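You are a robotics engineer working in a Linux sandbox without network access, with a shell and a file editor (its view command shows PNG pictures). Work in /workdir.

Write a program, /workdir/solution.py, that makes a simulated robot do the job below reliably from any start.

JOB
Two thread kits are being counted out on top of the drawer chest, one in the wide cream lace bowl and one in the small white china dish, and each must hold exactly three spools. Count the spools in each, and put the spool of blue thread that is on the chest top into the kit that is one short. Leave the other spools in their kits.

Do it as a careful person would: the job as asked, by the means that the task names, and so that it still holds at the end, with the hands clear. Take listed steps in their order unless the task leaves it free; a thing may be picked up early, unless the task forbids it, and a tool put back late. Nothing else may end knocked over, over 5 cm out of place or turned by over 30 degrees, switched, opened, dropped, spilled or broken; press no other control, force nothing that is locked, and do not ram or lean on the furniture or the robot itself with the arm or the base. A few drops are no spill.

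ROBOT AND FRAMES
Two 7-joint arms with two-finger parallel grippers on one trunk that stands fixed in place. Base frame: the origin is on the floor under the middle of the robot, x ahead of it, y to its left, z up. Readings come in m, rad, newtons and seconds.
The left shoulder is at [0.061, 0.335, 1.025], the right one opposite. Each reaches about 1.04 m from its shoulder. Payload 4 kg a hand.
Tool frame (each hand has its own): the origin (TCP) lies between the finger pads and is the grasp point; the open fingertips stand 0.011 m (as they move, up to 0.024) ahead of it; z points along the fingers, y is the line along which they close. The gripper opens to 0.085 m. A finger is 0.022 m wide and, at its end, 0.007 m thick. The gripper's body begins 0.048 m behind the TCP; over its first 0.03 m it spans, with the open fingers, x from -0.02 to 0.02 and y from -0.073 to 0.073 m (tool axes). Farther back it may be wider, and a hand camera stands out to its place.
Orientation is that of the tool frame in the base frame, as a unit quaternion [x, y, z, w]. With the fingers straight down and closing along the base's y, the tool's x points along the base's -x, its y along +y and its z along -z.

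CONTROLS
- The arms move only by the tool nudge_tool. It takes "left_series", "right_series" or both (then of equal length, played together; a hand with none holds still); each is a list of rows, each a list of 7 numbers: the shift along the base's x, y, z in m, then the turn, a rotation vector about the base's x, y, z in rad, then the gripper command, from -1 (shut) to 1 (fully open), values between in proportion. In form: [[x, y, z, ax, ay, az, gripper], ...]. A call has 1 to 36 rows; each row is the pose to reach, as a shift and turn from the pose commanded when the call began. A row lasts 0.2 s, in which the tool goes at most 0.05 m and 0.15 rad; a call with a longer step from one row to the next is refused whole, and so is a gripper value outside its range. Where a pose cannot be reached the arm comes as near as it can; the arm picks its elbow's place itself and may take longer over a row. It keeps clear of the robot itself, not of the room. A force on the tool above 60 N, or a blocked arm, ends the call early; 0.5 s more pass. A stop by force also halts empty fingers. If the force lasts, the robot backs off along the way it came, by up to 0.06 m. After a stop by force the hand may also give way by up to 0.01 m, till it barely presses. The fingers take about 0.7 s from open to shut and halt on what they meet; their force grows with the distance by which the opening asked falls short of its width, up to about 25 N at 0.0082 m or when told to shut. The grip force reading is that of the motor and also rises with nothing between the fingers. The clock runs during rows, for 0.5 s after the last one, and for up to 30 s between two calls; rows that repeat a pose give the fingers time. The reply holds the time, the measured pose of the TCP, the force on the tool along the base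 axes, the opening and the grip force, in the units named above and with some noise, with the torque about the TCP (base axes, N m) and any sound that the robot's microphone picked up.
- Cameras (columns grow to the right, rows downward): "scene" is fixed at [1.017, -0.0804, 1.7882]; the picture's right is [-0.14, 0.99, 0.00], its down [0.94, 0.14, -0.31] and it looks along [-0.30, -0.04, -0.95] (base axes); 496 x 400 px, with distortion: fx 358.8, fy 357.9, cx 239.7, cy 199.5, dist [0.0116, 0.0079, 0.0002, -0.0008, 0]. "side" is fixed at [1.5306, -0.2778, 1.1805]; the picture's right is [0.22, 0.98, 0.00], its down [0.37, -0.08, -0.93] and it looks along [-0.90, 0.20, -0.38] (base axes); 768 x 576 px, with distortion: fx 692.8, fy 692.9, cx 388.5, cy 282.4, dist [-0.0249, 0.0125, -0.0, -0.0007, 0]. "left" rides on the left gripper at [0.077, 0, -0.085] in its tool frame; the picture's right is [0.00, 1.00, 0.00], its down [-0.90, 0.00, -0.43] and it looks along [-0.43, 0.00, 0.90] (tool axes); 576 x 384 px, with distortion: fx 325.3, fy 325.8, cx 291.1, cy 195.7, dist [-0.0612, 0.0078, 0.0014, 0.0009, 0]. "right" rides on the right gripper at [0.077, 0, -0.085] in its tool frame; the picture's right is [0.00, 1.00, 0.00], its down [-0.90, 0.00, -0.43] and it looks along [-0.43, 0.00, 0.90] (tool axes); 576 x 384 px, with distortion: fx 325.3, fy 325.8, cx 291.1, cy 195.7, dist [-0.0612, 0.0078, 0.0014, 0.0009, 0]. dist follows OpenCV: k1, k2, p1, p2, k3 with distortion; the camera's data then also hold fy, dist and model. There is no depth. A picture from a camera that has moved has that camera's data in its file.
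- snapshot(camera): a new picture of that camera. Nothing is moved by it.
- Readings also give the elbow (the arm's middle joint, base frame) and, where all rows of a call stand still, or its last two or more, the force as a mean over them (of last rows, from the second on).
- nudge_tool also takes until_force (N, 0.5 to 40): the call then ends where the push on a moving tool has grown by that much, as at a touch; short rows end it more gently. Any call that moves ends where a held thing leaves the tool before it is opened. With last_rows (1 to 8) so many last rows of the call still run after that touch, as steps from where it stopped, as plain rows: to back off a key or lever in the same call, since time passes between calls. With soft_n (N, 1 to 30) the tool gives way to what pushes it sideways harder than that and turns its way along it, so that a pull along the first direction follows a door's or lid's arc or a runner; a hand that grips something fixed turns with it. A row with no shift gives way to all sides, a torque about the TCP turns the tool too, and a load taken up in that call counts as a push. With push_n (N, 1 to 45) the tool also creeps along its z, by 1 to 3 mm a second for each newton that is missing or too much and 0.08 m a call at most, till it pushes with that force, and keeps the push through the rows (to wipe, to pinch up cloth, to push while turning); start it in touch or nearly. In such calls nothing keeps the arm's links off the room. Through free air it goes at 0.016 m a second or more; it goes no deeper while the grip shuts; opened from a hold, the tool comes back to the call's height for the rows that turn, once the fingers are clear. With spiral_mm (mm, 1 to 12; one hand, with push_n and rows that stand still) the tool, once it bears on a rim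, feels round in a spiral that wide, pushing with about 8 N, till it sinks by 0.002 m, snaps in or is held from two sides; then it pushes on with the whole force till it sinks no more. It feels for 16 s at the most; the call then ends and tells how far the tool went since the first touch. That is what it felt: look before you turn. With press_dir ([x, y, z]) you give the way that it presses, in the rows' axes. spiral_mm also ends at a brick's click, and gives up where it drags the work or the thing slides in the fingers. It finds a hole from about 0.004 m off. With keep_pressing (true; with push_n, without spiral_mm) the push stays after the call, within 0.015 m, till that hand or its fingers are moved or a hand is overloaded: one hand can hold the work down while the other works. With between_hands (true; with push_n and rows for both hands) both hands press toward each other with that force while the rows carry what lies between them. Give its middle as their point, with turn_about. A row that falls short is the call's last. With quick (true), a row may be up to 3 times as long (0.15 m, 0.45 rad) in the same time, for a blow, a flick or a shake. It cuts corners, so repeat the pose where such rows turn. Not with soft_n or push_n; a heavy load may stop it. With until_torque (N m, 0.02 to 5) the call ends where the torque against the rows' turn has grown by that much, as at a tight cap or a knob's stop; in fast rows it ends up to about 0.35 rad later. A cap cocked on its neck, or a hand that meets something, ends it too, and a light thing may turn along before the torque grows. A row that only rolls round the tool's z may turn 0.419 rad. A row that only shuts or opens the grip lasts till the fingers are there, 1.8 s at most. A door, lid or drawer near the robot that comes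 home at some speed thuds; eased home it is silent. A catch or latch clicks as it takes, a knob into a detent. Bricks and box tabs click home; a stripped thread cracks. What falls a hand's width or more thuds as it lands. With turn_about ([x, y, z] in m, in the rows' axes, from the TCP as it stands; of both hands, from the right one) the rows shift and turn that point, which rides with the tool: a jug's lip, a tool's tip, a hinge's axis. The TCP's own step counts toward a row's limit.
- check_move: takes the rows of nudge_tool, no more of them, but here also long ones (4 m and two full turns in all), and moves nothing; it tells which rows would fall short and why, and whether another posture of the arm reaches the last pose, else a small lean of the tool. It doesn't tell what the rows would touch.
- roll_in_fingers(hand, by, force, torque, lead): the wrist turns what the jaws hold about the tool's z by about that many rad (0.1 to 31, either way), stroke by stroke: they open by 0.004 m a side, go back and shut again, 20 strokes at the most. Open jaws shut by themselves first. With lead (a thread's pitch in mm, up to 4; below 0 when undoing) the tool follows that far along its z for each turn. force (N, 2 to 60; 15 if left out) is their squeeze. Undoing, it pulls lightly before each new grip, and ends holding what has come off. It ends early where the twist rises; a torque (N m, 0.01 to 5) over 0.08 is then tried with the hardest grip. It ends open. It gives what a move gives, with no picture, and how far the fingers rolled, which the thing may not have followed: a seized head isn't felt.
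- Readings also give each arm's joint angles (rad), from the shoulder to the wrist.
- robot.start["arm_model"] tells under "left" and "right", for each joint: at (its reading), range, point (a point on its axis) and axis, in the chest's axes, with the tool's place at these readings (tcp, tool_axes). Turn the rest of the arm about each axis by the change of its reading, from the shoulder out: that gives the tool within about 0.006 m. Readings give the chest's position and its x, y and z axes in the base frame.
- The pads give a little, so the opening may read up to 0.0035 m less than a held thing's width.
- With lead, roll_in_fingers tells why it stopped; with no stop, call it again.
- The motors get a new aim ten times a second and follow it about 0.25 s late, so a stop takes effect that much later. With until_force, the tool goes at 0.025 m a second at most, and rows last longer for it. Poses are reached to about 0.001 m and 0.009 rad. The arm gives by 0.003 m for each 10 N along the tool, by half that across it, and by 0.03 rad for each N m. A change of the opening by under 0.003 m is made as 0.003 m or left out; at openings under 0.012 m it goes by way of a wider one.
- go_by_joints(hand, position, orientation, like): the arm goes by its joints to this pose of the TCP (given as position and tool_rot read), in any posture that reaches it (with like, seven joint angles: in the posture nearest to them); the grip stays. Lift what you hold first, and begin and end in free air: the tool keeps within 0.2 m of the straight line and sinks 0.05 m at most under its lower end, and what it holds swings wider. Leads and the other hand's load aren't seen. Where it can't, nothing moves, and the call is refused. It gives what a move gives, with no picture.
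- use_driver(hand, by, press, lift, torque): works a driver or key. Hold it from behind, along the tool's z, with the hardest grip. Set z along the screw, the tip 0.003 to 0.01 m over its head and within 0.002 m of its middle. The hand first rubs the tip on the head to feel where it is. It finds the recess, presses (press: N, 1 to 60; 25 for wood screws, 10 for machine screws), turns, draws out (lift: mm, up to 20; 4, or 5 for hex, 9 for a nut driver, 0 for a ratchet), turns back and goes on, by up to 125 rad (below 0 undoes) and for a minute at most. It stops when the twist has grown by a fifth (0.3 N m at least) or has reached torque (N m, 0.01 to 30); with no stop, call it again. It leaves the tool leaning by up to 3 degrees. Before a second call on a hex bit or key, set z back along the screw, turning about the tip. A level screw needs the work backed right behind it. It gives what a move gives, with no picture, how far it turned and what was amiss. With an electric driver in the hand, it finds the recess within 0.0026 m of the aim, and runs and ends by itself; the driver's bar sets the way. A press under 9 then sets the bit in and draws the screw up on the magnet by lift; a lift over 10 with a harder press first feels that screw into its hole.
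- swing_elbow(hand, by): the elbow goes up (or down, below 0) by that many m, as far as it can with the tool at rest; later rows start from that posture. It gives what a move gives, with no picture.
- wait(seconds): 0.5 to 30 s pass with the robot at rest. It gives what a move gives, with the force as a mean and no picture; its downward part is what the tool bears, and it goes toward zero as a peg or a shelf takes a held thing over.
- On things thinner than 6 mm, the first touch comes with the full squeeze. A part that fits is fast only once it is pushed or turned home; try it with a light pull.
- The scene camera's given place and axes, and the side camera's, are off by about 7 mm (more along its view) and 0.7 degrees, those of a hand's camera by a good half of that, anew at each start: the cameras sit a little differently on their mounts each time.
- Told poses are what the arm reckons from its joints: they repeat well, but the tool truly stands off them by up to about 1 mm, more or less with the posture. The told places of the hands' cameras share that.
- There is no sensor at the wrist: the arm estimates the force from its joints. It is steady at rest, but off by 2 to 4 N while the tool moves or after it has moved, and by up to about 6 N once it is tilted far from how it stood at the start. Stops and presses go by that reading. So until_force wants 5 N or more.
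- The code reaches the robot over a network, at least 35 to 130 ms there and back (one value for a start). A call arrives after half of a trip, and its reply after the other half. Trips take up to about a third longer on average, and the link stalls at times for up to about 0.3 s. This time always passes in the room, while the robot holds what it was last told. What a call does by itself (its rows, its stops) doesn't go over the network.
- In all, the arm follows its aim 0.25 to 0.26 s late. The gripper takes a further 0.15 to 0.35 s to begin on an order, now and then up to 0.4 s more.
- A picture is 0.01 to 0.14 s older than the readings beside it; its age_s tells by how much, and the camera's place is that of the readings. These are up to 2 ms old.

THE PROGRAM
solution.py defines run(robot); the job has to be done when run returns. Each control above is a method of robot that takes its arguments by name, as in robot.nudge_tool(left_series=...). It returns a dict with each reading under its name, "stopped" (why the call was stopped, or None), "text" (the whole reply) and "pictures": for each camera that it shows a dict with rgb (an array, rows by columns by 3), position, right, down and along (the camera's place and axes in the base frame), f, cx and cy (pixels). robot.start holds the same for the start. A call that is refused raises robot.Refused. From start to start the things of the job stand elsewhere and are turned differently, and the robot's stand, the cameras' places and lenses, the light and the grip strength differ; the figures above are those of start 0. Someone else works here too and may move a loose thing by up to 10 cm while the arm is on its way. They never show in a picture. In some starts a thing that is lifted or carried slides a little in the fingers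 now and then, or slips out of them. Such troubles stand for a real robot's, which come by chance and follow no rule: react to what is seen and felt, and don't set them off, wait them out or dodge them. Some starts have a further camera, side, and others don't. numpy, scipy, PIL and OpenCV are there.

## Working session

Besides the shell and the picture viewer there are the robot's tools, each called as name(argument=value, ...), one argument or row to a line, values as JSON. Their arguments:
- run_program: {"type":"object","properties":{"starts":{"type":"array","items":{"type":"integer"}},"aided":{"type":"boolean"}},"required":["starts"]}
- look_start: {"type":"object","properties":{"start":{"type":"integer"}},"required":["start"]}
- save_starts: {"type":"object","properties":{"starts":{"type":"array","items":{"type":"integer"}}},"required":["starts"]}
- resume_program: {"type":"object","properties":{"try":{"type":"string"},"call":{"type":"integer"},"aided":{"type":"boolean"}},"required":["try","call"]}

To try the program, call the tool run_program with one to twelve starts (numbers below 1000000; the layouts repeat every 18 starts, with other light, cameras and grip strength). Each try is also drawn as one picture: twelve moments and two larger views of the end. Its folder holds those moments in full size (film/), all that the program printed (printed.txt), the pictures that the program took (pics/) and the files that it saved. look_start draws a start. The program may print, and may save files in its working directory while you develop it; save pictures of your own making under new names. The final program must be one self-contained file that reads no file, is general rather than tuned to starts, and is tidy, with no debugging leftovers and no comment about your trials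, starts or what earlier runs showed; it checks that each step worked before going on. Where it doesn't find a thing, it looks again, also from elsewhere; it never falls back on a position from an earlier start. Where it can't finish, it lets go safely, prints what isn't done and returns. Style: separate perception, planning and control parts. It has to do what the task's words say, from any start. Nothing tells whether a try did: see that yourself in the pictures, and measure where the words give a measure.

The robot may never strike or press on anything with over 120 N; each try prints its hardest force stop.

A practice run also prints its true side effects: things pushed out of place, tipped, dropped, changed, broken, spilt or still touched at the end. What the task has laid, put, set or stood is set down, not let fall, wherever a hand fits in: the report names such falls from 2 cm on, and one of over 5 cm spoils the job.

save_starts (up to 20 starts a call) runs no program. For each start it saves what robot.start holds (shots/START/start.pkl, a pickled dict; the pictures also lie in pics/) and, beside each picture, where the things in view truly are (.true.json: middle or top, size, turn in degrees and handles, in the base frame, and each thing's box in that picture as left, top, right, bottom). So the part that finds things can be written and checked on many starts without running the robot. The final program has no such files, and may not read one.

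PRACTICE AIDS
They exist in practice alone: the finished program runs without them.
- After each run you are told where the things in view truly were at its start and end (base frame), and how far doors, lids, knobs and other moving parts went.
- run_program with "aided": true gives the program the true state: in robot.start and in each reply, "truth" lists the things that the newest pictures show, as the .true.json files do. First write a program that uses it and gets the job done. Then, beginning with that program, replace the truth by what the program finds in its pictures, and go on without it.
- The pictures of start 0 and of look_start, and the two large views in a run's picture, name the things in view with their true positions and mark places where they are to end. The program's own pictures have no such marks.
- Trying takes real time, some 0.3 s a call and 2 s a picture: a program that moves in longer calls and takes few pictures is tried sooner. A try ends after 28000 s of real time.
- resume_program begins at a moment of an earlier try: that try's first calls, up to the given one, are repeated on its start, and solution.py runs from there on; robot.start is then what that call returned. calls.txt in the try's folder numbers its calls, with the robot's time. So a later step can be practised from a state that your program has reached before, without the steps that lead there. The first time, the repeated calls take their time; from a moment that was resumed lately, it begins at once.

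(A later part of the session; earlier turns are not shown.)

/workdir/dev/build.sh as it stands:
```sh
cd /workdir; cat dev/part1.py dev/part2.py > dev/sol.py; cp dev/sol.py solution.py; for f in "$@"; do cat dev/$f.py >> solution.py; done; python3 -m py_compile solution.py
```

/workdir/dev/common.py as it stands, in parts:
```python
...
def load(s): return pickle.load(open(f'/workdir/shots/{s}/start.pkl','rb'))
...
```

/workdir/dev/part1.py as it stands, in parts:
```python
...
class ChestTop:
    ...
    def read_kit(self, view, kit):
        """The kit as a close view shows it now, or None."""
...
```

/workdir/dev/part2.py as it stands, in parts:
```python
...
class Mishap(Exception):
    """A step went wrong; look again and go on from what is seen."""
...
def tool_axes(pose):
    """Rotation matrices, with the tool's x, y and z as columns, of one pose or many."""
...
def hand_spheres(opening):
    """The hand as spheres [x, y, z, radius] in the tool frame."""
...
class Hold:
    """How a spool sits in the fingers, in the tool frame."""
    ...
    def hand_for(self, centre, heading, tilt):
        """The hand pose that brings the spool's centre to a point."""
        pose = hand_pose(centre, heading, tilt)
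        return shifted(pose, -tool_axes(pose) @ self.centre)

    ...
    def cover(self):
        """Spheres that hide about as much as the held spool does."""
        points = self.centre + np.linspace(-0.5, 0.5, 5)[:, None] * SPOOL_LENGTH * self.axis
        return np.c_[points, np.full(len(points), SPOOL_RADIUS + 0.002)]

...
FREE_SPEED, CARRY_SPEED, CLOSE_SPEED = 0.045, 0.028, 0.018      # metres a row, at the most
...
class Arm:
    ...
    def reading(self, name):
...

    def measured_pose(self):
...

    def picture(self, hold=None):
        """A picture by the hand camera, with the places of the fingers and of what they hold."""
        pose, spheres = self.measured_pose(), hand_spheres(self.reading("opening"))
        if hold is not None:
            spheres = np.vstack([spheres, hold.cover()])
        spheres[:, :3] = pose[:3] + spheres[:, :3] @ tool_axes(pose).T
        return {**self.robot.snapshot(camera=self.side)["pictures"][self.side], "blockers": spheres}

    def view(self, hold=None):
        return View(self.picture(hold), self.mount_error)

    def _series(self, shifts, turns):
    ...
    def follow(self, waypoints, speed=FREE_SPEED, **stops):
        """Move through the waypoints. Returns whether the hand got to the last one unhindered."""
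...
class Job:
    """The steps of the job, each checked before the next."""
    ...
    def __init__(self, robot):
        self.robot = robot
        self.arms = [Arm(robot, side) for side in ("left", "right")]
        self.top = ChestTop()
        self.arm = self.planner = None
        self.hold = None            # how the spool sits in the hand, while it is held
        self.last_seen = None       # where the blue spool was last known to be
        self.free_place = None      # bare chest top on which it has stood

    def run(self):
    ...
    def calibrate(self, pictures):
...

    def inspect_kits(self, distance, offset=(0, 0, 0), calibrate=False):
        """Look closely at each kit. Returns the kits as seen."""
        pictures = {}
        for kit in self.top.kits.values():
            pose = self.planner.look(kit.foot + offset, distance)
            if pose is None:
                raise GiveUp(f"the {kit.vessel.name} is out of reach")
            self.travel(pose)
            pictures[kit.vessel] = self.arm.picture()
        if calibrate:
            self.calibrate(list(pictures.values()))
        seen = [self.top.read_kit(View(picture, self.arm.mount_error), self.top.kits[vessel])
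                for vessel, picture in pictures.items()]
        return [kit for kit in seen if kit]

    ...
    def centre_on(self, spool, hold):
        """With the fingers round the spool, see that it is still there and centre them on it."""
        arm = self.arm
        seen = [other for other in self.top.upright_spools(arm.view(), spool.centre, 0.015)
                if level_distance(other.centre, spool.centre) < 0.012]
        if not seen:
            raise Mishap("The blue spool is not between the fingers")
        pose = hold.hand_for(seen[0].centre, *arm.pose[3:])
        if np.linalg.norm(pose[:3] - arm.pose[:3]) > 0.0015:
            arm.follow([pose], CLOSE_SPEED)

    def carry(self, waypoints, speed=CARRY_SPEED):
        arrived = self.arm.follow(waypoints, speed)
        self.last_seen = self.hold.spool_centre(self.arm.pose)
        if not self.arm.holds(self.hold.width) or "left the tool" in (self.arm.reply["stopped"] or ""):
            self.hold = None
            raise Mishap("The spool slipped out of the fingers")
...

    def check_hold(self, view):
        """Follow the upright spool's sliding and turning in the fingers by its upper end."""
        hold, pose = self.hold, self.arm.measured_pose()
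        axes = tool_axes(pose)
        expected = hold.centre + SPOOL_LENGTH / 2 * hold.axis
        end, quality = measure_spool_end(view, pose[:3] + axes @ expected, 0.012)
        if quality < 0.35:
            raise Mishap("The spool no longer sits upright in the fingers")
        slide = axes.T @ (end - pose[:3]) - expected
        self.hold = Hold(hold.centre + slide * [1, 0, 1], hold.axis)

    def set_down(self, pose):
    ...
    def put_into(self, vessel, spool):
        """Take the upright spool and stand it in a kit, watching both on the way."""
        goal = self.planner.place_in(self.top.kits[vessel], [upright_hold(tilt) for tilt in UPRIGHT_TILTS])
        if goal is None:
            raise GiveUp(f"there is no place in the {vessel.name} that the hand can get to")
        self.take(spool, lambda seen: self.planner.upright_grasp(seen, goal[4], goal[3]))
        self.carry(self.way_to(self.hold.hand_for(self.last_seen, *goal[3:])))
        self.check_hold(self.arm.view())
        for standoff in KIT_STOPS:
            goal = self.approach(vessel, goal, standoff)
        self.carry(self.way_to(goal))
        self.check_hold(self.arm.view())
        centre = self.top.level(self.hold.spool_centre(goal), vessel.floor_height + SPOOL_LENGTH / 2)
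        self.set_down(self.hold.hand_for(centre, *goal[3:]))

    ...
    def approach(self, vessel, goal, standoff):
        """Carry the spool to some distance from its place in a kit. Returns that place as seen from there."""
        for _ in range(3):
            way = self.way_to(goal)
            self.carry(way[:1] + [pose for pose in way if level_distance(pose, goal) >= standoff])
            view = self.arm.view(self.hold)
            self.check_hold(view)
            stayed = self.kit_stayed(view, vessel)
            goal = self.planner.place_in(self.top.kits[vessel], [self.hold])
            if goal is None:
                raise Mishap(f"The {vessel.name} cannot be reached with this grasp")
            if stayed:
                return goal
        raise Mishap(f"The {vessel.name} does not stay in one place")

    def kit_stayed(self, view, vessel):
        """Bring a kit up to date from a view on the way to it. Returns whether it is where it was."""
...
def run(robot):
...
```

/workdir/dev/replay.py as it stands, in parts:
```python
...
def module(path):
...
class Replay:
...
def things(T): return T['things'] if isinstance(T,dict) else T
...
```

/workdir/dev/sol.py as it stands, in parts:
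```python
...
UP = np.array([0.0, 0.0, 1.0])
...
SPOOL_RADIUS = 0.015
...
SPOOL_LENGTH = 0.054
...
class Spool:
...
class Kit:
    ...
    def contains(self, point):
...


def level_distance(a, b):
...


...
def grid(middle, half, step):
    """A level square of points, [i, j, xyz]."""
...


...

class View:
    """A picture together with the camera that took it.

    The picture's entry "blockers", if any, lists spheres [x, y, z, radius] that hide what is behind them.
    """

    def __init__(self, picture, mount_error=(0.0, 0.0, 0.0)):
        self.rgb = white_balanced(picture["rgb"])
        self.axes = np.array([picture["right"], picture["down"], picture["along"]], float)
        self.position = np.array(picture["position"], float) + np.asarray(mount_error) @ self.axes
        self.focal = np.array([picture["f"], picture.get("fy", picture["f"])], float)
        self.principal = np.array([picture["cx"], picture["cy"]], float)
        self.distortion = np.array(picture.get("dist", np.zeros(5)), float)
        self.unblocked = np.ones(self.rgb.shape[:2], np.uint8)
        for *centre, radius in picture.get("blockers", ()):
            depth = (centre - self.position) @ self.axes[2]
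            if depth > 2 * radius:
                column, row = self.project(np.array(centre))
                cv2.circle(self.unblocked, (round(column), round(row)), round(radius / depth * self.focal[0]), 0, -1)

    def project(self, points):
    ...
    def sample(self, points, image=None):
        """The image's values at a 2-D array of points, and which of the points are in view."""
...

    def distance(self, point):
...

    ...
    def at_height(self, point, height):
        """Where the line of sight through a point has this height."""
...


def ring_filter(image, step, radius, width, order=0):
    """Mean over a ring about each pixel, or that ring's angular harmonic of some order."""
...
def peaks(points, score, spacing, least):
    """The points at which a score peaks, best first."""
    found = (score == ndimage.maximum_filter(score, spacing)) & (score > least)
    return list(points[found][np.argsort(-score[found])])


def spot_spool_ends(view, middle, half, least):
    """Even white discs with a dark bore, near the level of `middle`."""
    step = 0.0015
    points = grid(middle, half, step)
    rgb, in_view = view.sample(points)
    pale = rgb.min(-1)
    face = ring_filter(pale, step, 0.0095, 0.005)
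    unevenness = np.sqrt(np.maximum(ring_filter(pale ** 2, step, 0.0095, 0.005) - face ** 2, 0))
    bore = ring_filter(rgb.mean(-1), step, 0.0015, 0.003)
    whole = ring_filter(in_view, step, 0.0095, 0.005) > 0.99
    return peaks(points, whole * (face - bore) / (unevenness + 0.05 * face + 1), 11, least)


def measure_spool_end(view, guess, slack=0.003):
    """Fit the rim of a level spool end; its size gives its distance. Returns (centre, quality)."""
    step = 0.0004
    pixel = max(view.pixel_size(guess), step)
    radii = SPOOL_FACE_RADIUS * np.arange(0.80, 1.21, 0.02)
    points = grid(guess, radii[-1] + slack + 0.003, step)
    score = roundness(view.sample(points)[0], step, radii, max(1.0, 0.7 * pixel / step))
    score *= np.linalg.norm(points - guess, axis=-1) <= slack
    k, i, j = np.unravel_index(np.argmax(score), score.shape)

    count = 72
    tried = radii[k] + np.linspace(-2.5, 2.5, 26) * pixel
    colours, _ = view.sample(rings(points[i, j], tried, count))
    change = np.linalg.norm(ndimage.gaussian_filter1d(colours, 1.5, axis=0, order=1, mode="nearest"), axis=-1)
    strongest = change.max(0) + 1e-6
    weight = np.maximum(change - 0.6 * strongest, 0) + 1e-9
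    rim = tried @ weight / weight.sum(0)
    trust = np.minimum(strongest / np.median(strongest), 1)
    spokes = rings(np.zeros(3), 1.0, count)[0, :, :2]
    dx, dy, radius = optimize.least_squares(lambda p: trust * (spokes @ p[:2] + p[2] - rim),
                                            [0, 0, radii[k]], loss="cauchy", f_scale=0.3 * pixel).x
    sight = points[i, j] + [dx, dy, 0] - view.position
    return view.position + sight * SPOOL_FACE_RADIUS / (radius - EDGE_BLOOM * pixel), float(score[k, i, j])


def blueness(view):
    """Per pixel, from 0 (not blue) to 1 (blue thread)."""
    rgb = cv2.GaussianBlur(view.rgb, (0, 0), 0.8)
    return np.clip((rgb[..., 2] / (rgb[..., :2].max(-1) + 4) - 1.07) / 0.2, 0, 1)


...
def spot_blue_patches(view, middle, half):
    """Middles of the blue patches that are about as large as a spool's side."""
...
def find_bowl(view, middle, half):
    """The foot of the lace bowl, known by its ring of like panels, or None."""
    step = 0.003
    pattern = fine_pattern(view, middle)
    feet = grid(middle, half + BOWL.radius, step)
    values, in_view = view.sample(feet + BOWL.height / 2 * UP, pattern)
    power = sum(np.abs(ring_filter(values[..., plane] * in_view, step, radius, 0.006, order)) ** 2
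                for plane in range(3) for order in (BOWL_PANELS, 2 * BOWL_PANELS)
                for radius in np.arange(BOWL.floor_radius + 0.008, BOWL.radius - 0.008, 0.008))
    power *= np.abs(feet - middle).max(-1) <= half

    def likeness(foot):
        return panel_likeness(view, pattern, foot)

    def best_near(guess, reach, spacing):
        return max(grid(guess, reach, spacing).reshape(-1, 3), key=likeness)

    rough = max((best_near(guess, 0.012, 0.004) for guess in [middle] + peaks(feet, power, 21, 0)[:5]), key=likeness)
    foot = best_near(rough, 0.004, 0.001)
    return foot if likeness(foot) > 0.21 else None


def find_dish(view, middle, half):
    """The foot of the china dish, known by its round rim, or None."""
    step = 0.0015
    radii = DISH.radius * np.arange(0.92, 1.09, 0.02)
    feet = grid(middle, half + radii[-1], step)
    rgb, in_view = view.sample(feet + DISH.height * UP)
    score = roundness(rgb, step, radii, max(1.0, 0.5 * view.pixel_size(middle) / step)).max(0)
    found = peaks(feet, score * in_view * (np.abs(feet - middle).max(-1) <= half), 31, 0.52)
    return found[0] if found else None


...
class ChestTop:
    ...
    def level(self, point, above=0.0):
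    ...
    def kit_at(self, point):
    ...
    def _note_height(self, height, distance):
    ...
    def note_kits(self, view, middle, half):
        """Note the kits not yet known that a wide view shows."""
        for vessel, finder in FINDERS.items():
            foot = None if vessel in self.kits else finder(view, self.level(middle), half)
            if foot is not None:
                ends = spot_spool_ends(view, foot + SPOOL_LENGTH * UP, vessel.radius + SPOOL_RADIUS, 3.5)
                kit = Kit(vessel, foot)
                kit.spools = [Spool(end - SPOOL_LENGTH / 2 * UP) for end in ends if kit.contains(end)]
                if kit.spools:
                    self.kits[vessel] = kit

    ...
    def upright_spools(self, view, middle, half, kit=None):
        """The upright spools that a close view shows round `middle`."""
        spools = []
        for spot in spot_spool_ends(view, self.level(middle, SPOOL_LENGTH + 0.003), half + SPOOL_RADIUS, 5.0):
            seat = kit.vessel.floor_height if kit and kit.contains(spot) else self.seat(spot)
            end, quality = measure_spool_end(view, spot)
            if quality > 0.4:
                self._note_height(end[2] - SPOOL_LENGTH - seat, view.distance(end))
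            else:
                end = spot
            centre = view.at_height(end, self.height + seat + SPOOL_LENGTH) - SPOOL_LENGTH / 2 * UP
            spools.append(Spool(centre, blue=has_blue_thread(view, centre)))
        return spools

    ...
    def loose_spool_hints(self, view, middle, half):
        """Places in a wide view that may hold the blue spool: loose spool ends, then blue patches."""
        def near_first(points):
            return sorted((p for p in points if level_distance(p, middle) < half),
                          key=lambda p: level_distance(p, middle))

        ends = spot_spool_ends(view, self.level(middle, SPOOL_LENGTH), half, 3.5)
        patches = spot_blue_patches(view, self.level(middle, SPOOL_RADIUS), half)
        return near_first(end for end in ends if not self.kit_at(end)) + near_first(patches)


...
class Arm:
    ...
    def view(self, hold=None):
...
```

```bash
cd /workdir && cat > dev/t14.py <<'EOF'
# candidate spool ends in every hand-camera picture of the logs, with old/new scores and roundness
import sys,inspect,glob; sys.path.insert(0,'dev')
from replay import *
import io, contextlib
from multiprocessing import Pool
from scipy import ndimage
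import cv2; cv2.setNumThreads(1)
S=module('dev/sol.py')
def scores(view,middle,half):
    step=0.0015
    pts=S.grid(middle,half,step); rgb,inv=view.sample(pts)
    pale=rgb.min(-1); face=S.ring_filter(pale,step,0.0095,0.005)
    var=S.ring_filter(pale**2,step,0.0095,0.005)-face**2
    h1=np.abs(S.ring_filter(pale,step,0.0095,0.005,1))**2
    bore=S.ring_filter(rgb.mean(-1),step,0.0015,0.003); whole=S.ring_filter(inv,step,0.0095,0.005)>0.99
    old=whole*(face-bore)/(np.sqrt(np.maximum(var,0))+0.05*face+1)
    new=whole*(face-bore)/(np.sqrt(np.maximum(var-2*h1,0))+0.05*face+1)
    return pts,old,new
def one(f):
    L=pickle.load(open(f+'/log.pkl','rb')); out=[]
    for n,e in enumerate(L):
        if e['name']!='snapshot' or e['kw']['camera']!='right' or not e['r'].get('truth'): continue
        w=e['where']
        where=next((k for k in('centre_on','take','inspect_kits','blue_spool_near','approach') if k in w),'other')
        if where in('other','approach'): continue
        pic=e['r']['pictures']['right']; view=S.View(pic)
        T=[t for t in things(e['r']['truth']) if 'spool' in t['name']]
        # middle of the picture on the level
        mid=view.at_height(view.position+view.axes[2]-0.1*view.axes[1],0.817)
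        pts,old,new=scores(view,mid,0.18 if where=='blue_spool_near' else 0.135)
        fnd=(new==ndimage.maximum_filter(new,11))&(new>3.0)
        om=ndimage.maximum_filter(old,3)
        for i,j in zip(*np.nonzero(fnd)):
            p=pts[i,j]; en,q=S.measure_spool_end(view,p)
            d=min([S.level_distance(view.at_height(p,t['centre'][2]+0.027),t['centre']) for t in T],default=1)
            out.append((f[-12:],n,where,float(om[i,j]),float(new[i,j]),q,d,p.copy(),view.distance(p)))
    return out
if __name__=='__main__':
    F=[f for f in sys.argv[1:] if os.path.exists(f+'/log.pkl')]
    with Pool(2) as P: R=sum(P.map(one,F,1),[])
    pickle.dump(R,open('dev/cands.pkl','wb')); print(len(R))
EOF
time python3 dev/t14.py runs/007* runs/008* runs/009* runs/010*
cat > dev/t15.py <<'EOF'
import pickle, numpy as np, collections
R=pickle.load(open('dev/cands.pkl','rb'))
G=collections.defaultdict(list)
for f,i,w,o,n,q,d,p,dist in R:
    lab='?' if np.isnan(d) else ('T' if d<0.016 else 'F')
    G[lab,w].append((round(n,1),round(o,1),round(q,2),round(dist,2),f[-7:],i))
for k in sorted(G):
    v=sorted(G[k]); print(k,len(v)); 
    if k[0]=='T': print('   low new',v[:6]); print('   low q',sorted(v,key=lambda x:x[2])[:6])
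    elif k[0]=='F': print('   high new',v[-6:]); print('   high q',sorted(v,key=lambda x:x[2])[-6:])
EOF
python3 dev/t15.py
```

```text
856
('F', 'blue_spool_near') 51
   high new [(5.3, 4.9, 0.12, 0.43, '_start1', 26), (5.9, 5.0, 0.11, 0.43, 'start12', 27), (6.0, 6.0, 0.02, 0.48, 'start16', 7), (6.4, 6.3, 0.02, 0.5, 'start33', 30), (7.1, 6.1, 0.27, 0.48, 'start27', 41), (7.9, 7.9, 0.0, 0.52, 'start28', 16)]
   high q [(4.7, 4.6, 0.24, 0.41, 'start19', 7), (4.4, 3.9, 0.27, 0.49, 'start26', 26), (7.1, 6.1, 0.27, 0.48, 'start27', 41), (4.2, 3.4, 0.46, 0.55, 'start31', 7), (3.1, 3.1, 0.52, 0.56, 'start14', 7), (3.4, 3.3, 0.94, 0.52, 'start10', 7)]
('F', 'inspect_kits') 71
   high new [(3.7, 3.3, 0.1, 0.24, 'start27', 5), (3.8, 3.1, 0.09, 0.24, '_start3', 30), (3.8, 3.3, 0.09, 0.24, 'start25', 5), (3.8, 3.3, 0.13, 0.24, 'start27', 79), (3.8, 3.4, 0.09, 0.25, 'start25', 64), (3.9, 3.4, 0.14, 0.29, 'start25', 24)]
   high q [(3.3, 3.0, 0.15, 0.24, 'start22', 5), (3.0, 2.7, 0.16, 0.24, '_start4', 30), (3.1, 2.9, 0.16, 0.29, 'start22', 23), (3.1, 1.4, 0.17, 0.33, 'start31', 31), (3.3, 3.0, 0.18, 0.28, 'start27', 24), (3.4, 3.1, 0.19, 0.28, 'start27', 39)]
('F', 'take') 3
   high new [(3.0, 2.9, 0.28, 0.23, 'start27', 30), (4.0, 4.0, 0.21, 0.28, 'start34', 33), (4.7, 4.7, 0.14, 0.33, 'start24', 9)]
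   high q [(4.7, 4.7, 0.14, 0.33, 'start24', 9), (4.0, 4.0, 0.21, 0.28, 'start34', 33), (3.0, 2.9, 0.28, 0.23, 'start27', 30)]
('T', 'blue_spool_near') 232
   low new [(3.0, 2.9, 0.73, 0.39, '_start7', 27), (3.5, 3.4, 0.81, 0.39, 'start31', 29), (4.3, 4.3, 0.84, 0.51, 'start11', 7), (4.8, 4.8, 0.97, 0.51, 'start28', 7), (5.1, 5.1, 0.92, 0.51, 'start11', 28), (5.8, 5.7, 0.43, 0.34, 'start26', 28)]
   low q [(5.8, 5.7, 0.43, 0.34, 'start26', 28), (10.1, 10.0, 0.45, 0.41, 'start23', 7), (9.9, 9.7, 0.46, 0.41, '_start3', 7), (10.9, 10.5, 0.46, 0.41, 'start16', 7), (10.4, 10.3, 0.47, 0.42, 'start22', 7), (7.9, 7.8, 0.48, 0.36, 'start27', 43)]
('T', 'centre_on') 39
   low new [(7.9, 4.9, 0.82, 0.1, 'start31', 11), (7.9, 5.4, 0.61, 0.1, '_start5', 11), (8.5, 6.2, 0.64, 0.1, 'start15', 11), (8.8, 4.9, 0.63, 0.1, 'start27', 60), (9.1, 6.0, 0.66, 0.1, 'start17', 11), (9.1, 7.8, 0.7, 0.1, 'start21', 11)]
   low q [(10.1, 6.0, 0.44, 0.11, 'start32', 11), (10.5, 7.3, 0.44, 0.11, 'start24', 11), (10.3, 9.5, 0.48, 0.11, 'start34', 11), (10.0, 6.6, 0.5, 0.1, 'start10', 11), (9.7, 6.0, 0.51, 0.1, 'start11', 32), (10.2, 9.5, 0.52, 0.1, 'start33', 11)]
('T', 'inspect_kits') 414
   low new [(8.7, 8.5, 0.91, 0.26, 'start24', 5), (8.8, 8.8, 0.91, 0.26, 'start11', 52), (8.8, 8.8, 0.93, 0.3, 'start26', 24), (8.9, 8.8, 0.8, 0.25, 'start11', 50), (8.9, 8.9, 0.9, 0.26, 'start32', 33), (9.0, 8.9, 0.87, 0.26, 'start15', 5)]
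   low q [(10.0, 9.8, 0.73, 0.27, 'start24', 3), (11.3, 11.3, 0.73, 0.27, 'start34', 3), (9.9, 9.7, 0.74, 0.25, 'start24', 31), (10.6, 10.5, 0.75, 0.27, 'start15', 3), (9.2, 9.1, 0.76, 0.3, 'start24', 25), (9.6, 9.6, 0.76, 0.25, 'start32', 3)]
('T', 'take') 46
   low new [(3.9, 3.9, 0.86, 0.24, 'start30', 9), (9.5, 8.7, 0.4, 0.17, 'start19', 9), (9.5, 9.3, 0.55, 0.17, 'start11', 30), (9.6, 8.0, 0.69, 0.23, 'start29', 9), (9.6, 8.9, 0.58, 0.18, 'start11', 9), (9.7, 9.6, 0.61, 0.17, 'start12', 9)]
   low q [(11.1, 10.9, 0.37, 0.18, 'start24', 9), (10.2, 10.2, 0.38, 0.18, 'start25', 9), (11.3, 10.0, 0.39, 0.18, 'start34', 9), (11.7, 10.1, 0.39, 0.17, '_start3', 9), (9.5, 8.7, 0.4, 0.17, 'start19', 9), (10.5, 10.2, 0.4, 0.17, 'start26', 9)]
real	0m53.451s
user	1m43.618s
sys	0m0.599s
```

```bash
cd /workdir && cp dev/part1.py dev/part1_v3.py && cp dev/part2.py dev/part2_v3.py && python3 - <<'EOF'
import re
p=open('dev/part1.py').read()
def rep(s,a,b):
    assert s.count(a)==1,(s.count(a),a)
    return s.replace(a,b)

p=rep(p,'''class View:
    """A picture together with the camera that took it.

    The picture's entry "blockers", if any, lists spheres [x, y, z, radius] that hide what is behind them.
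    """

    def __init__(self, picture, mount_error=(0.0, 0.0, 0.0)):''','''class View:
    """A picture together with the camera that took it."""

    def __init__(self, picture, mount_error=(0.0, 0.0, 0.0)):''')
p=rep(p,'''        self.unblocked = np.ones(self.rgb.shape[:2], np.uint8)
        for *centre, radius in picture.get("blockers", ()):
''','''        self.unblocked = np.ones(self.rgb.shape[:2], np.uint8)
        self.block(picture.get("hand", ()))

    def block(self, spheres):
        """Take what lies behind spheres [x, y, z, radius] as out of view."""
        for *centre, radius in spheres:
''')
p=rep(p,'''    """The points at which a score peaks, best first."""
    found = (score == ndimage.maximum_filter(score, spacing)) & (score > least)
    return list(points[found][np.argsort(-score[found])])
''','''    """The (point, score) pairs at which a score peaks, best first."""
    found = (score == ndimage.maximum_filter(score, spacing)) & (score > least)
    return sorted(zip(points[found], score[found]), key=lambda peak: -peak[1])
''')
p=rep(p,'''def spot_spool_ends(view, middle, half, least):
    """Even white discs with a dark bore, near the level of `middle`."""
    step = 0.0015
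    points = grid(middle, half, step)
    rgb, in_view = view.sample(points)
    pale = rgb.min(-1)
    face = ring_filter(pale, step, 0.0095, 0.005)
    unevenness = np.sqrt(np.maximum(ring_filter(pale ** 2, step, 0.0095, 0.005) - face ** 2, 0))
    bore = ring_filter(rgb.mean(-1), step, 0.0015, 0.003)
    whole = ring_filter(in_view, step, 0.0095, 0.005) > 0.99
    return peaks(points, whole * (face - bore) / (unevenness + 0.05 * face + 1), 11, least)
''','''def spot_spool_ends(view, middle, half):
    """Plain white discs with a dark bore near the level of `middle`, as (centre, score) pairs."""
    step = 0.0015
    points = grid(middle, half, step)
    rgb, in_view = view.sample(points)
    pale = rgb.min(-1)

    def over_face(image, order=0):
        return ring_filter(image, step, 0.0095, 0.005, order)

    face = over_face(pale)
    shading = 2 * np.abs(over_face(pale, 1)) ** 2
    mottling = np.sqrt(np.maximum(over_face(pale ** 2) - face ** 2 - shading, 0))
    bore = ring_filter(rgb.mean(-1), step, 0.0015, 0.003)
    whole = over_face(in_view) > 0.99
    return peaks(points, whole * (face - bore) / (mottling + 0.05 * face + 1), 11, 3.5)
''')
p=rep(p,'''def measure_spool_end(view, guess, slack=0.003):
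    """Fit the rim of a level spool end; its size gives its distance. Returns (centre, quality)."""
    step = 0.0004
''','''def measure_spool_end(view, guess):
    """Fit the rim of a level spool end; its size gives its distance. Returns (centre, quality)."""
    step, slack = 0.0004, 0.003
''')
p=rep(p,'''def blueness(view):''','''def find_spool_ends(view, middle, half):
    """Spool ends in a close view, as (centre, whether its distance could be measured) pairs.

    The plainer a disc is, the less of its rim needs to show.
    """
    ends = []
    for spot, score in spot_spool_ends(view, middle, half + SPOOL_RADIUS):
        centre, quality = measure_spool_end(view, spot)
        if score * (quality + 0.3) > 3.2:
            ends.append((centre, True) if quality > 0.4 else (spot, False))
    return ends


def blueness(view):''')
p=rep(p,'''    rough = max((best_near(guess, 0.012, 0.004) for guess in [middle] + peaks(feet, power, 21, 0)[:5]), key=likeness)
''','''    guesses = [middle] + [foot for foot, _ in peaks(feet, power, 21, 0)[:5]]
    rough = max((best_near(guess, 0.012, 0.004) for guess in guesses), key=likeness)
''')
p=rep(p,"    return found[0] if found else None\n","    return found[0][0] if found else None\n")
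p=rep(p,'''                ends = spot_spool_ends(view, foot + SPOOL_LENGTH * UP, vessel.radius + SPOOL_RADIUS, 3.5)
                kit = Kit(vessel, foot)
                kit.spools = [Spool(end - SPOOL_LENGTH / 2 * UP) for end in ends if kit.contains(end)]
''','''                ends = spot_spool_ends(view, foot + SPOOL_LENGTH * UP, vessel.radius + SPOOL_RADIUS)
                kit = Kit(vessel, foot)
                kit.spools = [Spool(end - SPOOL_LENGTH / 2 * UP) for end, _ in ends if kit.contains(end)]
''')
p=rep(p,'''        for spot in spot_spool_ends(view, self.level(middle, SPOOL_LENGTH + 0.003), half + SPOOL_RADIUS, 5.0):
            seat = kit.vessel.floor_height if kit and kit.contains(spot) else self.seat(spot)
            end, quality = measure_spool_end(view, spot)
            if quality > 0.4:
                self._note_height(end[2] - SPOOL_LENGTH - seat, view.distance(end))
            else:
                end = spot
''','''        for end, measured in find_spool_ends(view, self.level(middle, SPOOL_LENGTH + 0.003), half):
            seat = kit.vessel.floor_height if kit and kit.contains(end) else self.seat(end)
            if measured:
                self._note_height(end[2] - SPOOL_LENGTH - seat, view.distance(end))
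''')
p=rep(p,'''        """Places in a wide view that may hold the blue spool: loose spool ends, then blue patches."""
        def near_first(points):
            return sorted((p for p in points if level_distance(p, middle) < half),
                          key=lambda p: level_distance(p, middle))

        ends = spot_spool_ends(view, self.level(middle, SPOOL_LENGTH), half, 3.5)
        patches = spot_blue_patches(view, self.level(middle, SPOOL_RADIUS), half)
        return near_first(end for end in ends if not self.kit_at(end)) + near_first(patches)''',
'''        """Places in a wide view that may hold the blue spool: loose spool ends, then blue patches."""
        def near_first(points):
            return sorted((p for p in points if level_distance(p, middle) < half),
                          key=lambda p: level_distance(p, middle))

        ends = spot_spool_ends(view, self.level(middle, SPOOL_LENGTH), half)
        patches = spot_blue_patches(view, self.level(middle, SPOOL_RADIUS), half)
        return near_first(end for end, _ in ends if not self.kit_at(end)) + near_first(patches)''')
open('dev/part1.py','w').write(p)

p=open('dev/part2.py').read()
p=rep(p,'''    def picture(self, hold=None):
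        """A picture by the hand camera, with the places of the fingers and of what they hold."""
        pose, spheres = self.measured_pose(), hand_spheres(self.reading("opening"))
        if hold is not None:
            spheres = np.vstack([spheres, hold.cover()])
        spheres[:, :3] = pose[:3] + spheres[:, :3] @ tool_axes(pose).T
        return {**self.robot.snapshot(camera=self.side)["pictures"][self.side], "blockers": spheres}

    def view(self, hold=None):
        return View(self.picture(hold), self.mount_error)
''','''    def in_base(self, spheres):
        """Spheres that ride with the tool, where they are now."""
        pose = self.measured_pose()
        return np.c_[pose[:3] + spheres[:, :3] @ tool_axes(pose).T, spheres[:, 3]]

    def picture(self):
        """A picture by the hand camera, with the place of the hand itself."""
        picture = self.robot.snapshot(camera=self.side)["pictures"][self.side]
        return {**picture, "hand": self.in_base(hand_spheres(self.reading("opening")))}

    def view(self):
        return View(self.picture(), self.mount_error)
''')
p=rep(p,'''        """With the fingers round the spool, see that it is still there and centre them on it."""
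        arm = self.arm
        seen = [other for other in self.top.upright_spools(arm.view(), spool.centre, 0.015)
                if level_distance(other.centre, spool.centre) < 0.012]
        if not seen:
            raise Mishap("The blue spool is not between the fingers")
        pose = hold.hand_for(seen[0].centre, *arm.pose[3:])
        if np.linalg.norm(pose[:3] - arm.pose[:3]) > 0.0015:
            arm.follow([pose], CLOSE_SPEED)
''','''        """With the fingers round the spool, see that it is still there and centre them on it.

        A spool that was missed here but found again in the same place is only hard to see from so close.
        """
        arm = self.arm
        seen = [other for other in self.top.upright_spools(arm.view(), spool.centre, 0.015)
                if level_distance(other.centre, spool.centre) < 0.012]
        if seen:
            pose = hold.hand_for(seen[0].centre, *arm.pose[3:])
            if np.linalg.norm(pose[:3] - arm.pose[:3]) > 0.0015:
                arm.follow([pose], CLOSE_SPEED)
        elif self.missed_at is None or level_distance(self.missed_at, spool.centre) > 0.005:
            self.missed_at = spool.centre
            raise Mishap("The blue spool is not seen between the fingers")
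''')
p=rep(p,'''        self.free_place = None      # bare chest top on which it has stood
''','''        self.missed_at = None       # where the open fingers last failed to find it
        self.free_place = None      # bare chest top on which it has stood
''')
p=rep(p,'''        expected = hold.centre + SPOOL_LENGTH / 2 * hold.axis
        end, quality = measure_spool_end(view, pose[:3] + axes @ expected, 0.012)
        if quality < 0.35:
            raise Mishap("The spool no longer sits upright in the fingers")
        slide = axes.T @ (end - pose[:3]) - expected
        self.hold = Hold(hold.centre + slide * [1, 0, 1], hold.axis)
''','''        expected = pose[:3] + axes @ (hold.centre + SPOOL_LENGTH / 2 * hold.axis)
        ends = [end for end, _ in find_spool_ends(view, expected, 0.012) if level_distance(end, expected) < 0.013]
        if not ends:
            raise Mishap("The spool no longer sits upright in the fingers")
        self.hold = Hold(hold.centre + axes.T @ (ends[0] - expected) * [1, 0, 1], hold.axis)
''')
p=rep(p,'''            view = self.arm.view(self.hold)
            self.check_hold(view)
''','''            view = self.arm.view()
            self.check_hold(view)
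            view.block(self.arm.in_base(self.hold.cover()))
''')
open('dev/part2.py','w').write(p)
EOF
sh dev/build.sh harness && cat dev/t6.py && cat > dev/t16.py <<'EOF'
# replay logs with the new code: margins at every decision
import sys,inspect; sys.path.insert(0,'dev')
from replay import *
import io, contextlib, collections
from multiprocessing import Pool
import cv2; cv2.setNumThreads(1)
def one(f):
    S=module(os.environ.get('SOL','dev/sol.py')); rb=Replay(f); out=[]
    def fe(view,middle,half):
        names=[x.function for x in inspect.stack(0)]
        w=next((n for n in('check_hold','centre_on','kit_stayed','take','inspect_kits','blue_spool_near') if n in names),'?')
        for spot,score in S.spot_spool_ends(view,middle,half+S.SPOOL_RADIUS):
            c,q=S.measure_spool_end(view,spot)
            out.append((w,round(float(score*(q+0.3)),1),round(float(score),1),round(q,2),f[-8:],rb.i-1))
        return of(view,middle,half)
    of=S.find_spool_ends; S.find_spool_ends=fe
    buf=io.StringIO()
    with contextlib.redirect_stdout(buf):
        try: S.Job(rb).run()
        except BaseException as e: print(repr(e))
    return out,f[-8:]+' '+buf.getvalue().replace('\n',' | ')
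if __name__=='__main__':
    with Pool(2) as P: R=P.map(one,sys.argv[1:],1)
    G=collections.defaultdict(list)
    for o,t in R:
        if 'Done' not in t or 'again' in t: print(t)
        for x in o: G[x[0],x[1]>3.2].append(x[1:])
    for k in sorted(G):
        v=sorted(G[k]); print(k,len(v),v[:4] if k[1] else v[-3:])
EOF
time python3 dev/t16.py runs/011*
```

```text
import sys,time; sys.path.insert(0,'dev')
from common import *; from part1 import *
np.set_printoptions(precision=1,suppress=True,linewidth=200)
E=[]
for s in range(38):
    d=load(s); b,T=true_tops(s)
    top=ChestTop(); v=View(d['pictures']['scene']); top.note_kits(v,np.array([0.7,0,0]),0.5)
    mid=np.mean([k.foot for k in top.kits.values()],0)
    H=top.loose_spool_hints(v,mid,0.5)
    for h in('left','right'):
        R=Rotation.from_quat(d[h+'_tool_rot']); e=measure_mount_error([d['pictures'][h]],np.array(d[h+'_position']),R)
        E.append(R.inv().apply(e@View(d['pictures'][h]).axes))
    print(s,[len(k.spools) for k in top.kits.values()],[((h-T[0])[:2]*100).round().astype(int).tolist() for h in H],E[-1]*1000)
E=np.array(E)*1000; ok=np.abs(E).max(1)>0; print(ok.mean(),np.median(E[ok],0),E[ok].std(0))
start100 Counted 2 in the lace bowl, 3 in the china dish. | The spool no longer sits upright in the fingers; looking again. | StopIteration('diverged at 16: check_move vs nudge_tool') | 
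start101 Counted 2 in the lace bowl, 3 in the china dish. | The spool no longer sits upright in the fingers; looking again. | StopIteration('diverged at 18: check_move vs nudge_tool') | 
start102 Counted 2 in the lace bowl, 3 in the china dish. | The spool no longer sits upright in the fingers; looking again. | StopIteration('diverged at 15: check_move vs nudge_tool') | 
start103 Counted 2 in the lace bowl, 3 in the china dish. | The spool no longer sits upright in the fingers; looking again. | StopIteration('diverged at 15: check_move vs nudge_tool') | 
start104 Counted 2 in the lace bowl, 3 in the china dish. | The spool no longer sits upright in the fingers; looking again. | StopIteration('diverged at 16: check_move vs nudge_tool') | 
start105 Counted 2 in the lace bowl, 3 in the china dish. | The spool no longer sits upright in the fingers; looking again. | StopIteration('diverged at 16: check_move vs nudge_tool') | 
start106 Counted 2 in the lace bowl, 3 in the china dish. | The spool no longer sits upright in the fingers; looking again. | StopIteration('diverged at 16: check_move vs nudge_tool') | 
start108 Counted 2 in the lace bowl, 3 in the china dish. | The spool no longer sits upright in the fingers; looking again. | StopIteration('diverged at 16: check_move vs nudge_tool') | 
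start109 Counted 2 in the lace bowl, 3 in the china dish. | The fingers did not close on the spool; looking again. | StopIteration('diverged at 14: nudge_tool vs snapshot') | 
start110 Counted 2 in the lace bowl, 3 in the china dish. | The spool no longer sits upright in the fingers; looking again. | StopIteration('diverged at 16: check_move vs nudge_tool') | 
start111 Counted 2 in the lace bowl, 3 in the china dish. | The spool no longer sits upright in the fingers; looking again. | StopIteration('diverged at 16: check_move vs nudge_tool') | 
('blue_spool_near', False) 1 [(1.8, 3.7, 0.19, 'start101', 7)]
('blue_spool_near', True) 29 [(3.4, 4.5, 0.47, 'start102', 7), (6.1, 4.9, 0.94, 'start110', 7), (7.0, 7.7, 0.6, 'start109', 7), (7.3, 6.6, 0.81, 'start110', 7)]
('centre_on', True) 12 [(6.4, 7.7, 0.53, 'start109', 11), (7.7, 8.4, 0.61, 'start105', 11), (8.5, 10.3, 0.52, 'start100', 11), (9.4, 10.4, 0.61, 'start101', 13)]
('check_hold', True) 4 [(5.7, 5.9, 0.67, 'start107', 14), (8.1, 7.2, 0.82, 'start107', 18), (8.7, 7.4, 0.87, 'start107', 16), (12.8, 10.2, 0.96, 'start107', 20)]
('inspect_kits', False) 3 [(1.4, 3.5, 0.09, 'start103', 5), (1.4, 3.6, 0.09, 'start102', 5), (1.5, 3.6, 0.11, 'start108', 5)]
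('inspect_kits', True) 66 [(10.2, 9.1, 0.82, 'start109', 5), (10.6, 9.7, 0.8, 'start108', 5), (10.8, 9.6, 0.83, 'start108', 5), (10.9, 9.2, 0.88, 'start110', 5)]
('kit_stayed', True) 4 [(10.7, 11.1, 0.66, 'start107', 16), (10.9, 11.1, 0.69, 'start107', 16), (11.7, 11.5, 0.72, 'start107', 18), (12.4, 11.4, 0.79, 'start107', 18)]
('take', False) 1 [(1.5, 3.6, 0.12, 'start109', 9)]
('take', True) 12 [(7.8, 11.0, 0.41, 'start104', 9), (7.9, 10.8, 0.43, 'start109', 9), (8.2, 10.7, 0.47, 'start105', 9), (8.2, 11.4, 0.42, 'start111', 9)]
real	0m40.932s
user	1m15.068s
sys	0m1.261s
```

```bash
cd /workdir && python3 - <<'EOF'
def rep(s,a,b,n=1):
    assert s.count(a)==n,(s.count(a),a)
    return s.replace(a,b)
p=open('dev/part1.py').read()
p=rep(p,'''    """A picture together with the camera that took it."""

    def __init__(self, picture, mount_error=(0.0, 0.0, 0.0)):''','''    """A picture together with the camera that took it.

    What lies behind the `blockers`, spheres [x, y, z, radius], counts as out of view.
    """

    def __init__(self, picture, mount_error=(0.0, 0.0, 0.0), blockers=()):''')
p=rep(p,'''        self.block(picture.get("hand", ()))

    def block(self, spheres):
        """Take what lies behind spheres [x, y, z, radius] as out of view."""
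        for *centre, radius in spheres:
''','''        for *centre, radius in blockers:
''')
open('dev/part1.py','w').write(p)
p=open('dev/part2.py').read()
p=rep(p,'''    def in_base(self, spheres):
        """Spheres that ride with the tool, where they are now."""
        pose = self.measured_pose()
        return np.c_[pose[:3] + spheres[:, :3] @ tool_axes(pose).T, spheres[:, 3]]

    def picture(self):
        """A picture by the hand camera, with the place of the hand itself."""
        picture = self.robot.snapshot(camera=self.side)["pictures"][self.side]
        return {**picture, "hand": self.in_base(hand_spheres(self.reading("opening")))}

    def view(self):
        return View(self.picture(), self.mount_error)
''','''    def blockers(self, hold=None):
        """The hand and what it holds, as spheres where they are now."""
        pose, spheres = self.measured_pose(), hand_spheres(self.reading("opening"))
        if hold is not None:
            spheres = np.vstack([spheres, hold.cover()])
        return np.c_[pose[:3] + spheres[:, :3] @ tool_axes(pose).T, spheres[:, 3]]

    def picture(self):
        return self.robot.snapshot(camera=self.side)["pictures"][self.side]

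    def view(self):
        return View(self.picture(), self.mount_error, self.blockers())
''')
p=rep(p,'''        pictures = {}
        for kit in self.top.kits.values():
''','''        kits, pictures, blockers = list(self.top.kits.values()), [], []
        for kit in kits:
''')
p=rep(p,'''            pictures[kit.vessel] = self.arm.picture()
        if calibrate:
            self.calibrate(list(pictures.values()))
        seen = [self.top.read_kit(View(picture, self.arm.mount_error), self.top.kits[vessel])
                for vessel, picture in pictures.items()]
''','''            pictures.append(self.arm.picture())
            blockers.append(self.arm.blockers())
        if calibrate:
            self.calibrate(pictures)
        seen = [self.top.read_kit(View(picture, self.arm.mount_error, hand), kit)
                for kit, picture, hand in zip(kits, pictures, blockers)]
''')
p=rep(p,'''    def check_hold(self, view):
        """Follow the upright spool's sliding and turning in the fingers by its upper end."""
        hold, pose = self.hold, self.arm.measured_pose()
''','''    def check_hold(self, picture):
        """Follow the upright spool's sliding and turning in the fingers by its upper end."""
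        hold, pose, view = self.hold, self.arm.measured_pose(), View(picture, self.arm.mount_error)
''')
p=rep(p,"self.check_hold(self.arm.view())","self.check_hold(self.arm.picture())",2)
p=rep(p,'''            view = self.arm.view()
            self.check_hold(view)
            view.block(self.arm.in_base(self.hold.cover()))
            stayed = self.kit_stayed(view, vessel)
''','''            picture = self.arm.picture()
            self.check_hold(picture)
            stayed = self.kit_stayed(View(picture, self.arm.mount_error, self.arm.blockers(self.hold)), vessel)
''')
open('dev/part2.py','w').write(p)
EOF
sh dev/build.sh harness; time python3 dev/t16.py runs/011*; python3 dev/t6.py
```

```text
start101 Counted 2 in the lace bowl, 3 in the china dish. | The hand was held up while carrying the spool; looking again. | StopIteration('diverged at 23: check_move vs snapshot') | 
start104 Counted 2 in the lace bowl, 3 in the china dish. | The hand was held up while carrying the spool; looking again. | StopIteration('diverged at 21: check_move vs snapshot') | 
start105 Counted 2 in the lace bowl, 3 in the china dish. | The hand was held up while carrying the spool; looking again. | StopIteration('diverged at 21: check_move vs snapshot') | 
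start109 Counted 2 in the lace bowl, 3 in the china dish. | The fingers did not close on the spool; looking again. | StopIteration('diverged at 14: nudge_tool vs snapshot') | 
('blue_spool_near', False) 1 [(1.8, 3.7, 0.19, 'start101', 7)]
('blue_spool_near', True) 57 [(3.4, 4.5, 0.47, 'start102', 7), (6.1, 4.9, 0.94, 'start110', 7), (6.7, 6.2, 0.79, 'start111', 27), (7.0, 7.7, 0.6, 'start109', 7)]
('centre_on', True) 12 [(6.4, 7.7, 0.53, 'start109', 11), (7.7, 8.4, 0.61, 'start105', 11), (8.5, 10.3, 0.52, 'start100', 11), (9.4, 10.4, 0.61, 'start101', 13)]
('check_hold', True) 41 [(6.9, 8.2, 0.54, 'start105', 15), (7.7, 8.2, 0.64, 'start105', 19), (8.2, 8.2, 0.7, 'start100', 19), (8.2, 9.1, 0.61, 'start104', 15)]
('inspect_kits', False) 7 [(1.5, 3.8, 0.08, 'start110', 31), (1.5, 3.8, 0.09, 'start102', 30), (1.6, 4.0, 0.11, 'start108', 31)]
('inspect_kits', True) 108 [(10.2, 9.1, 0.82, 'start109', 5), (10.6, 9.7, 0.8, 'start108', 5), (10.7, 9.4, 0.84, 'start108', 31), (10.8, 9.6, 0.83, 'start108', 5)]
('kit_stayed', True) 42 [(6.4, 8.5, 0.45, 'start105', 17), (6.8, 8.4, 0.51, 'start105', 17), (7.0, 9.5, 0.44, 'start101', 19), (7.4, 9.4, 0.49, 'start108', 17)]
('take', False) 1 [(1.5, 3.6, 0.12, 'start109', 9)]
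('take', True) 12 [(7.8, 11.0, 0.41, 'start104', 9), (7.9, 10.8, 0.43, 'start109', 9), (8.2, 10.7, 0.47, 'start105', 9), (8.2, 11.4, 0.42, 'start111', 9)]
0 [2, 3] [[1, -1], [-7, 2]] [-0.3  4.6  0.5]
1 [2, 3] [[0, 0], [-14, 5], [54, 11]] [ 0.3 -6.  -0.1]
2 [2, 3] [[0, 0]] [ 4.7  1.2 -2.9]
3 [2, 3] [[1, 0]] [0.6 1.8 3.8]
4 [2, 3] [[-1, 0]] [-0.6  0.4 -0.5]
5 [2, 3] [[-1, 1]] [2.9 3.6 1.8]
6 [2, 3] [[1, 1], [56, 12]] [-2.  -1.4  1. ]
7 [2, 3] [[1, -1], [1, -1], [55, 6], [55, 9]] [2.1 2.  1.7]
8 [2, 3] [[0, 1], [-6, -2]] [ 1.5 -2.4  3.4]
9 [2, 3] [[0, 0]] [ 4.7 -1.2  0. ]
10 [2, 3] [[-1, 0]] [0.2 5.  1. ]
11 [2, 3] [[0, 0]] [-1.8 -0.8 -6. ]
12 [2, 3] [[1, 0], [-12, -6]] [-0.4 -3.2 -4.8]
13 [2, 3] [[1, 1], [-14, 7]] [ 2.7  1.4 -2. ]
14 [2, 3] [[-2, 1]] [ 6.2  5.6 -1.5]
15 [2, 3] [[-1, 0], [-15, 6], [55, 7]] [1.6 1.8 1.2]
16 [2, 3] [[1, 0]] [-2.4  0.2 -2. ]
17 [2, 3] [[1, -1]] [-2.  -1.4 -0.5]
18 [2, 3] [[0, 1]] [ 5.6 -1.8  1.3]
19 [2, 3] [[0, 1], [-10, 1], [53, 13]] [ 1.4 -1.4 -8.9]
20 [2, 3] [[0, 0], [-11, 0]] [ 5.  -1.2 -4. ]
21 [2, 3] [[0, 1]] [ 5.9  1.8 -4.5]
22 [2, 3] [[-1, 0], [-16, 10]] [-0.4  2.4 -2.9]
23 [2, 3] [[1, 0]] [-0.7  1.4 -0.8]
24 [2, 3] [[-1, 1], [-10, -5], [51, 11]] [-6.6  3.8  4.6]
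25 [2, 3] [[0, -1], [-9, -1], [52, 14]] [-1.3  4.2  0.3]
26 [2, 3] [[0, 0], [1, 1]] [4.6 3.2 1.1]
27 [2, 3] [[-1, -1]] [ 3.4 -1.4 -2.1]
28 [2, 3] [[0, -1]] [0.8 0.8 1.1]
29 [2, 3] [[-1, 0], [47, 8]] [ 6.1 -0.2  2. ]
30 [2, 3] [[1, 0]] [ 3.9  3.  -2.6]
31 [2, 3] [[-1, -1]] [ 2.8  0.4 -6. ]
32 [2, 3] [[0, -1], [-9, 0]] [-2.   2.6  1.5]
33 [2, 3] [[-1, -1], [54, 9], [54, 12]] [ 2.9  2.4 -0.1]
34 [2, 3] [[0, -1], [54, 9]] [ 0.3 -0.2 -6.3]
35 [2, 3] [[0, 0]] [5.7 0.  2.9]
36 [2, 3] [[1, 1], [-17, 4], [49, 17], [50, 20]] [ 5.9 -0.2 -2.7]
37 [2, 3] [[1, -1], [-10, 4], [54, 7], [54, 10]] [ 3.5  1.2 -0.3]
1.0 [ 2.3  0.7 -0.5] [3.2 2.4 3.5]
real	1m7.456s
user	2m7.567s
sys	0m1.222s
```

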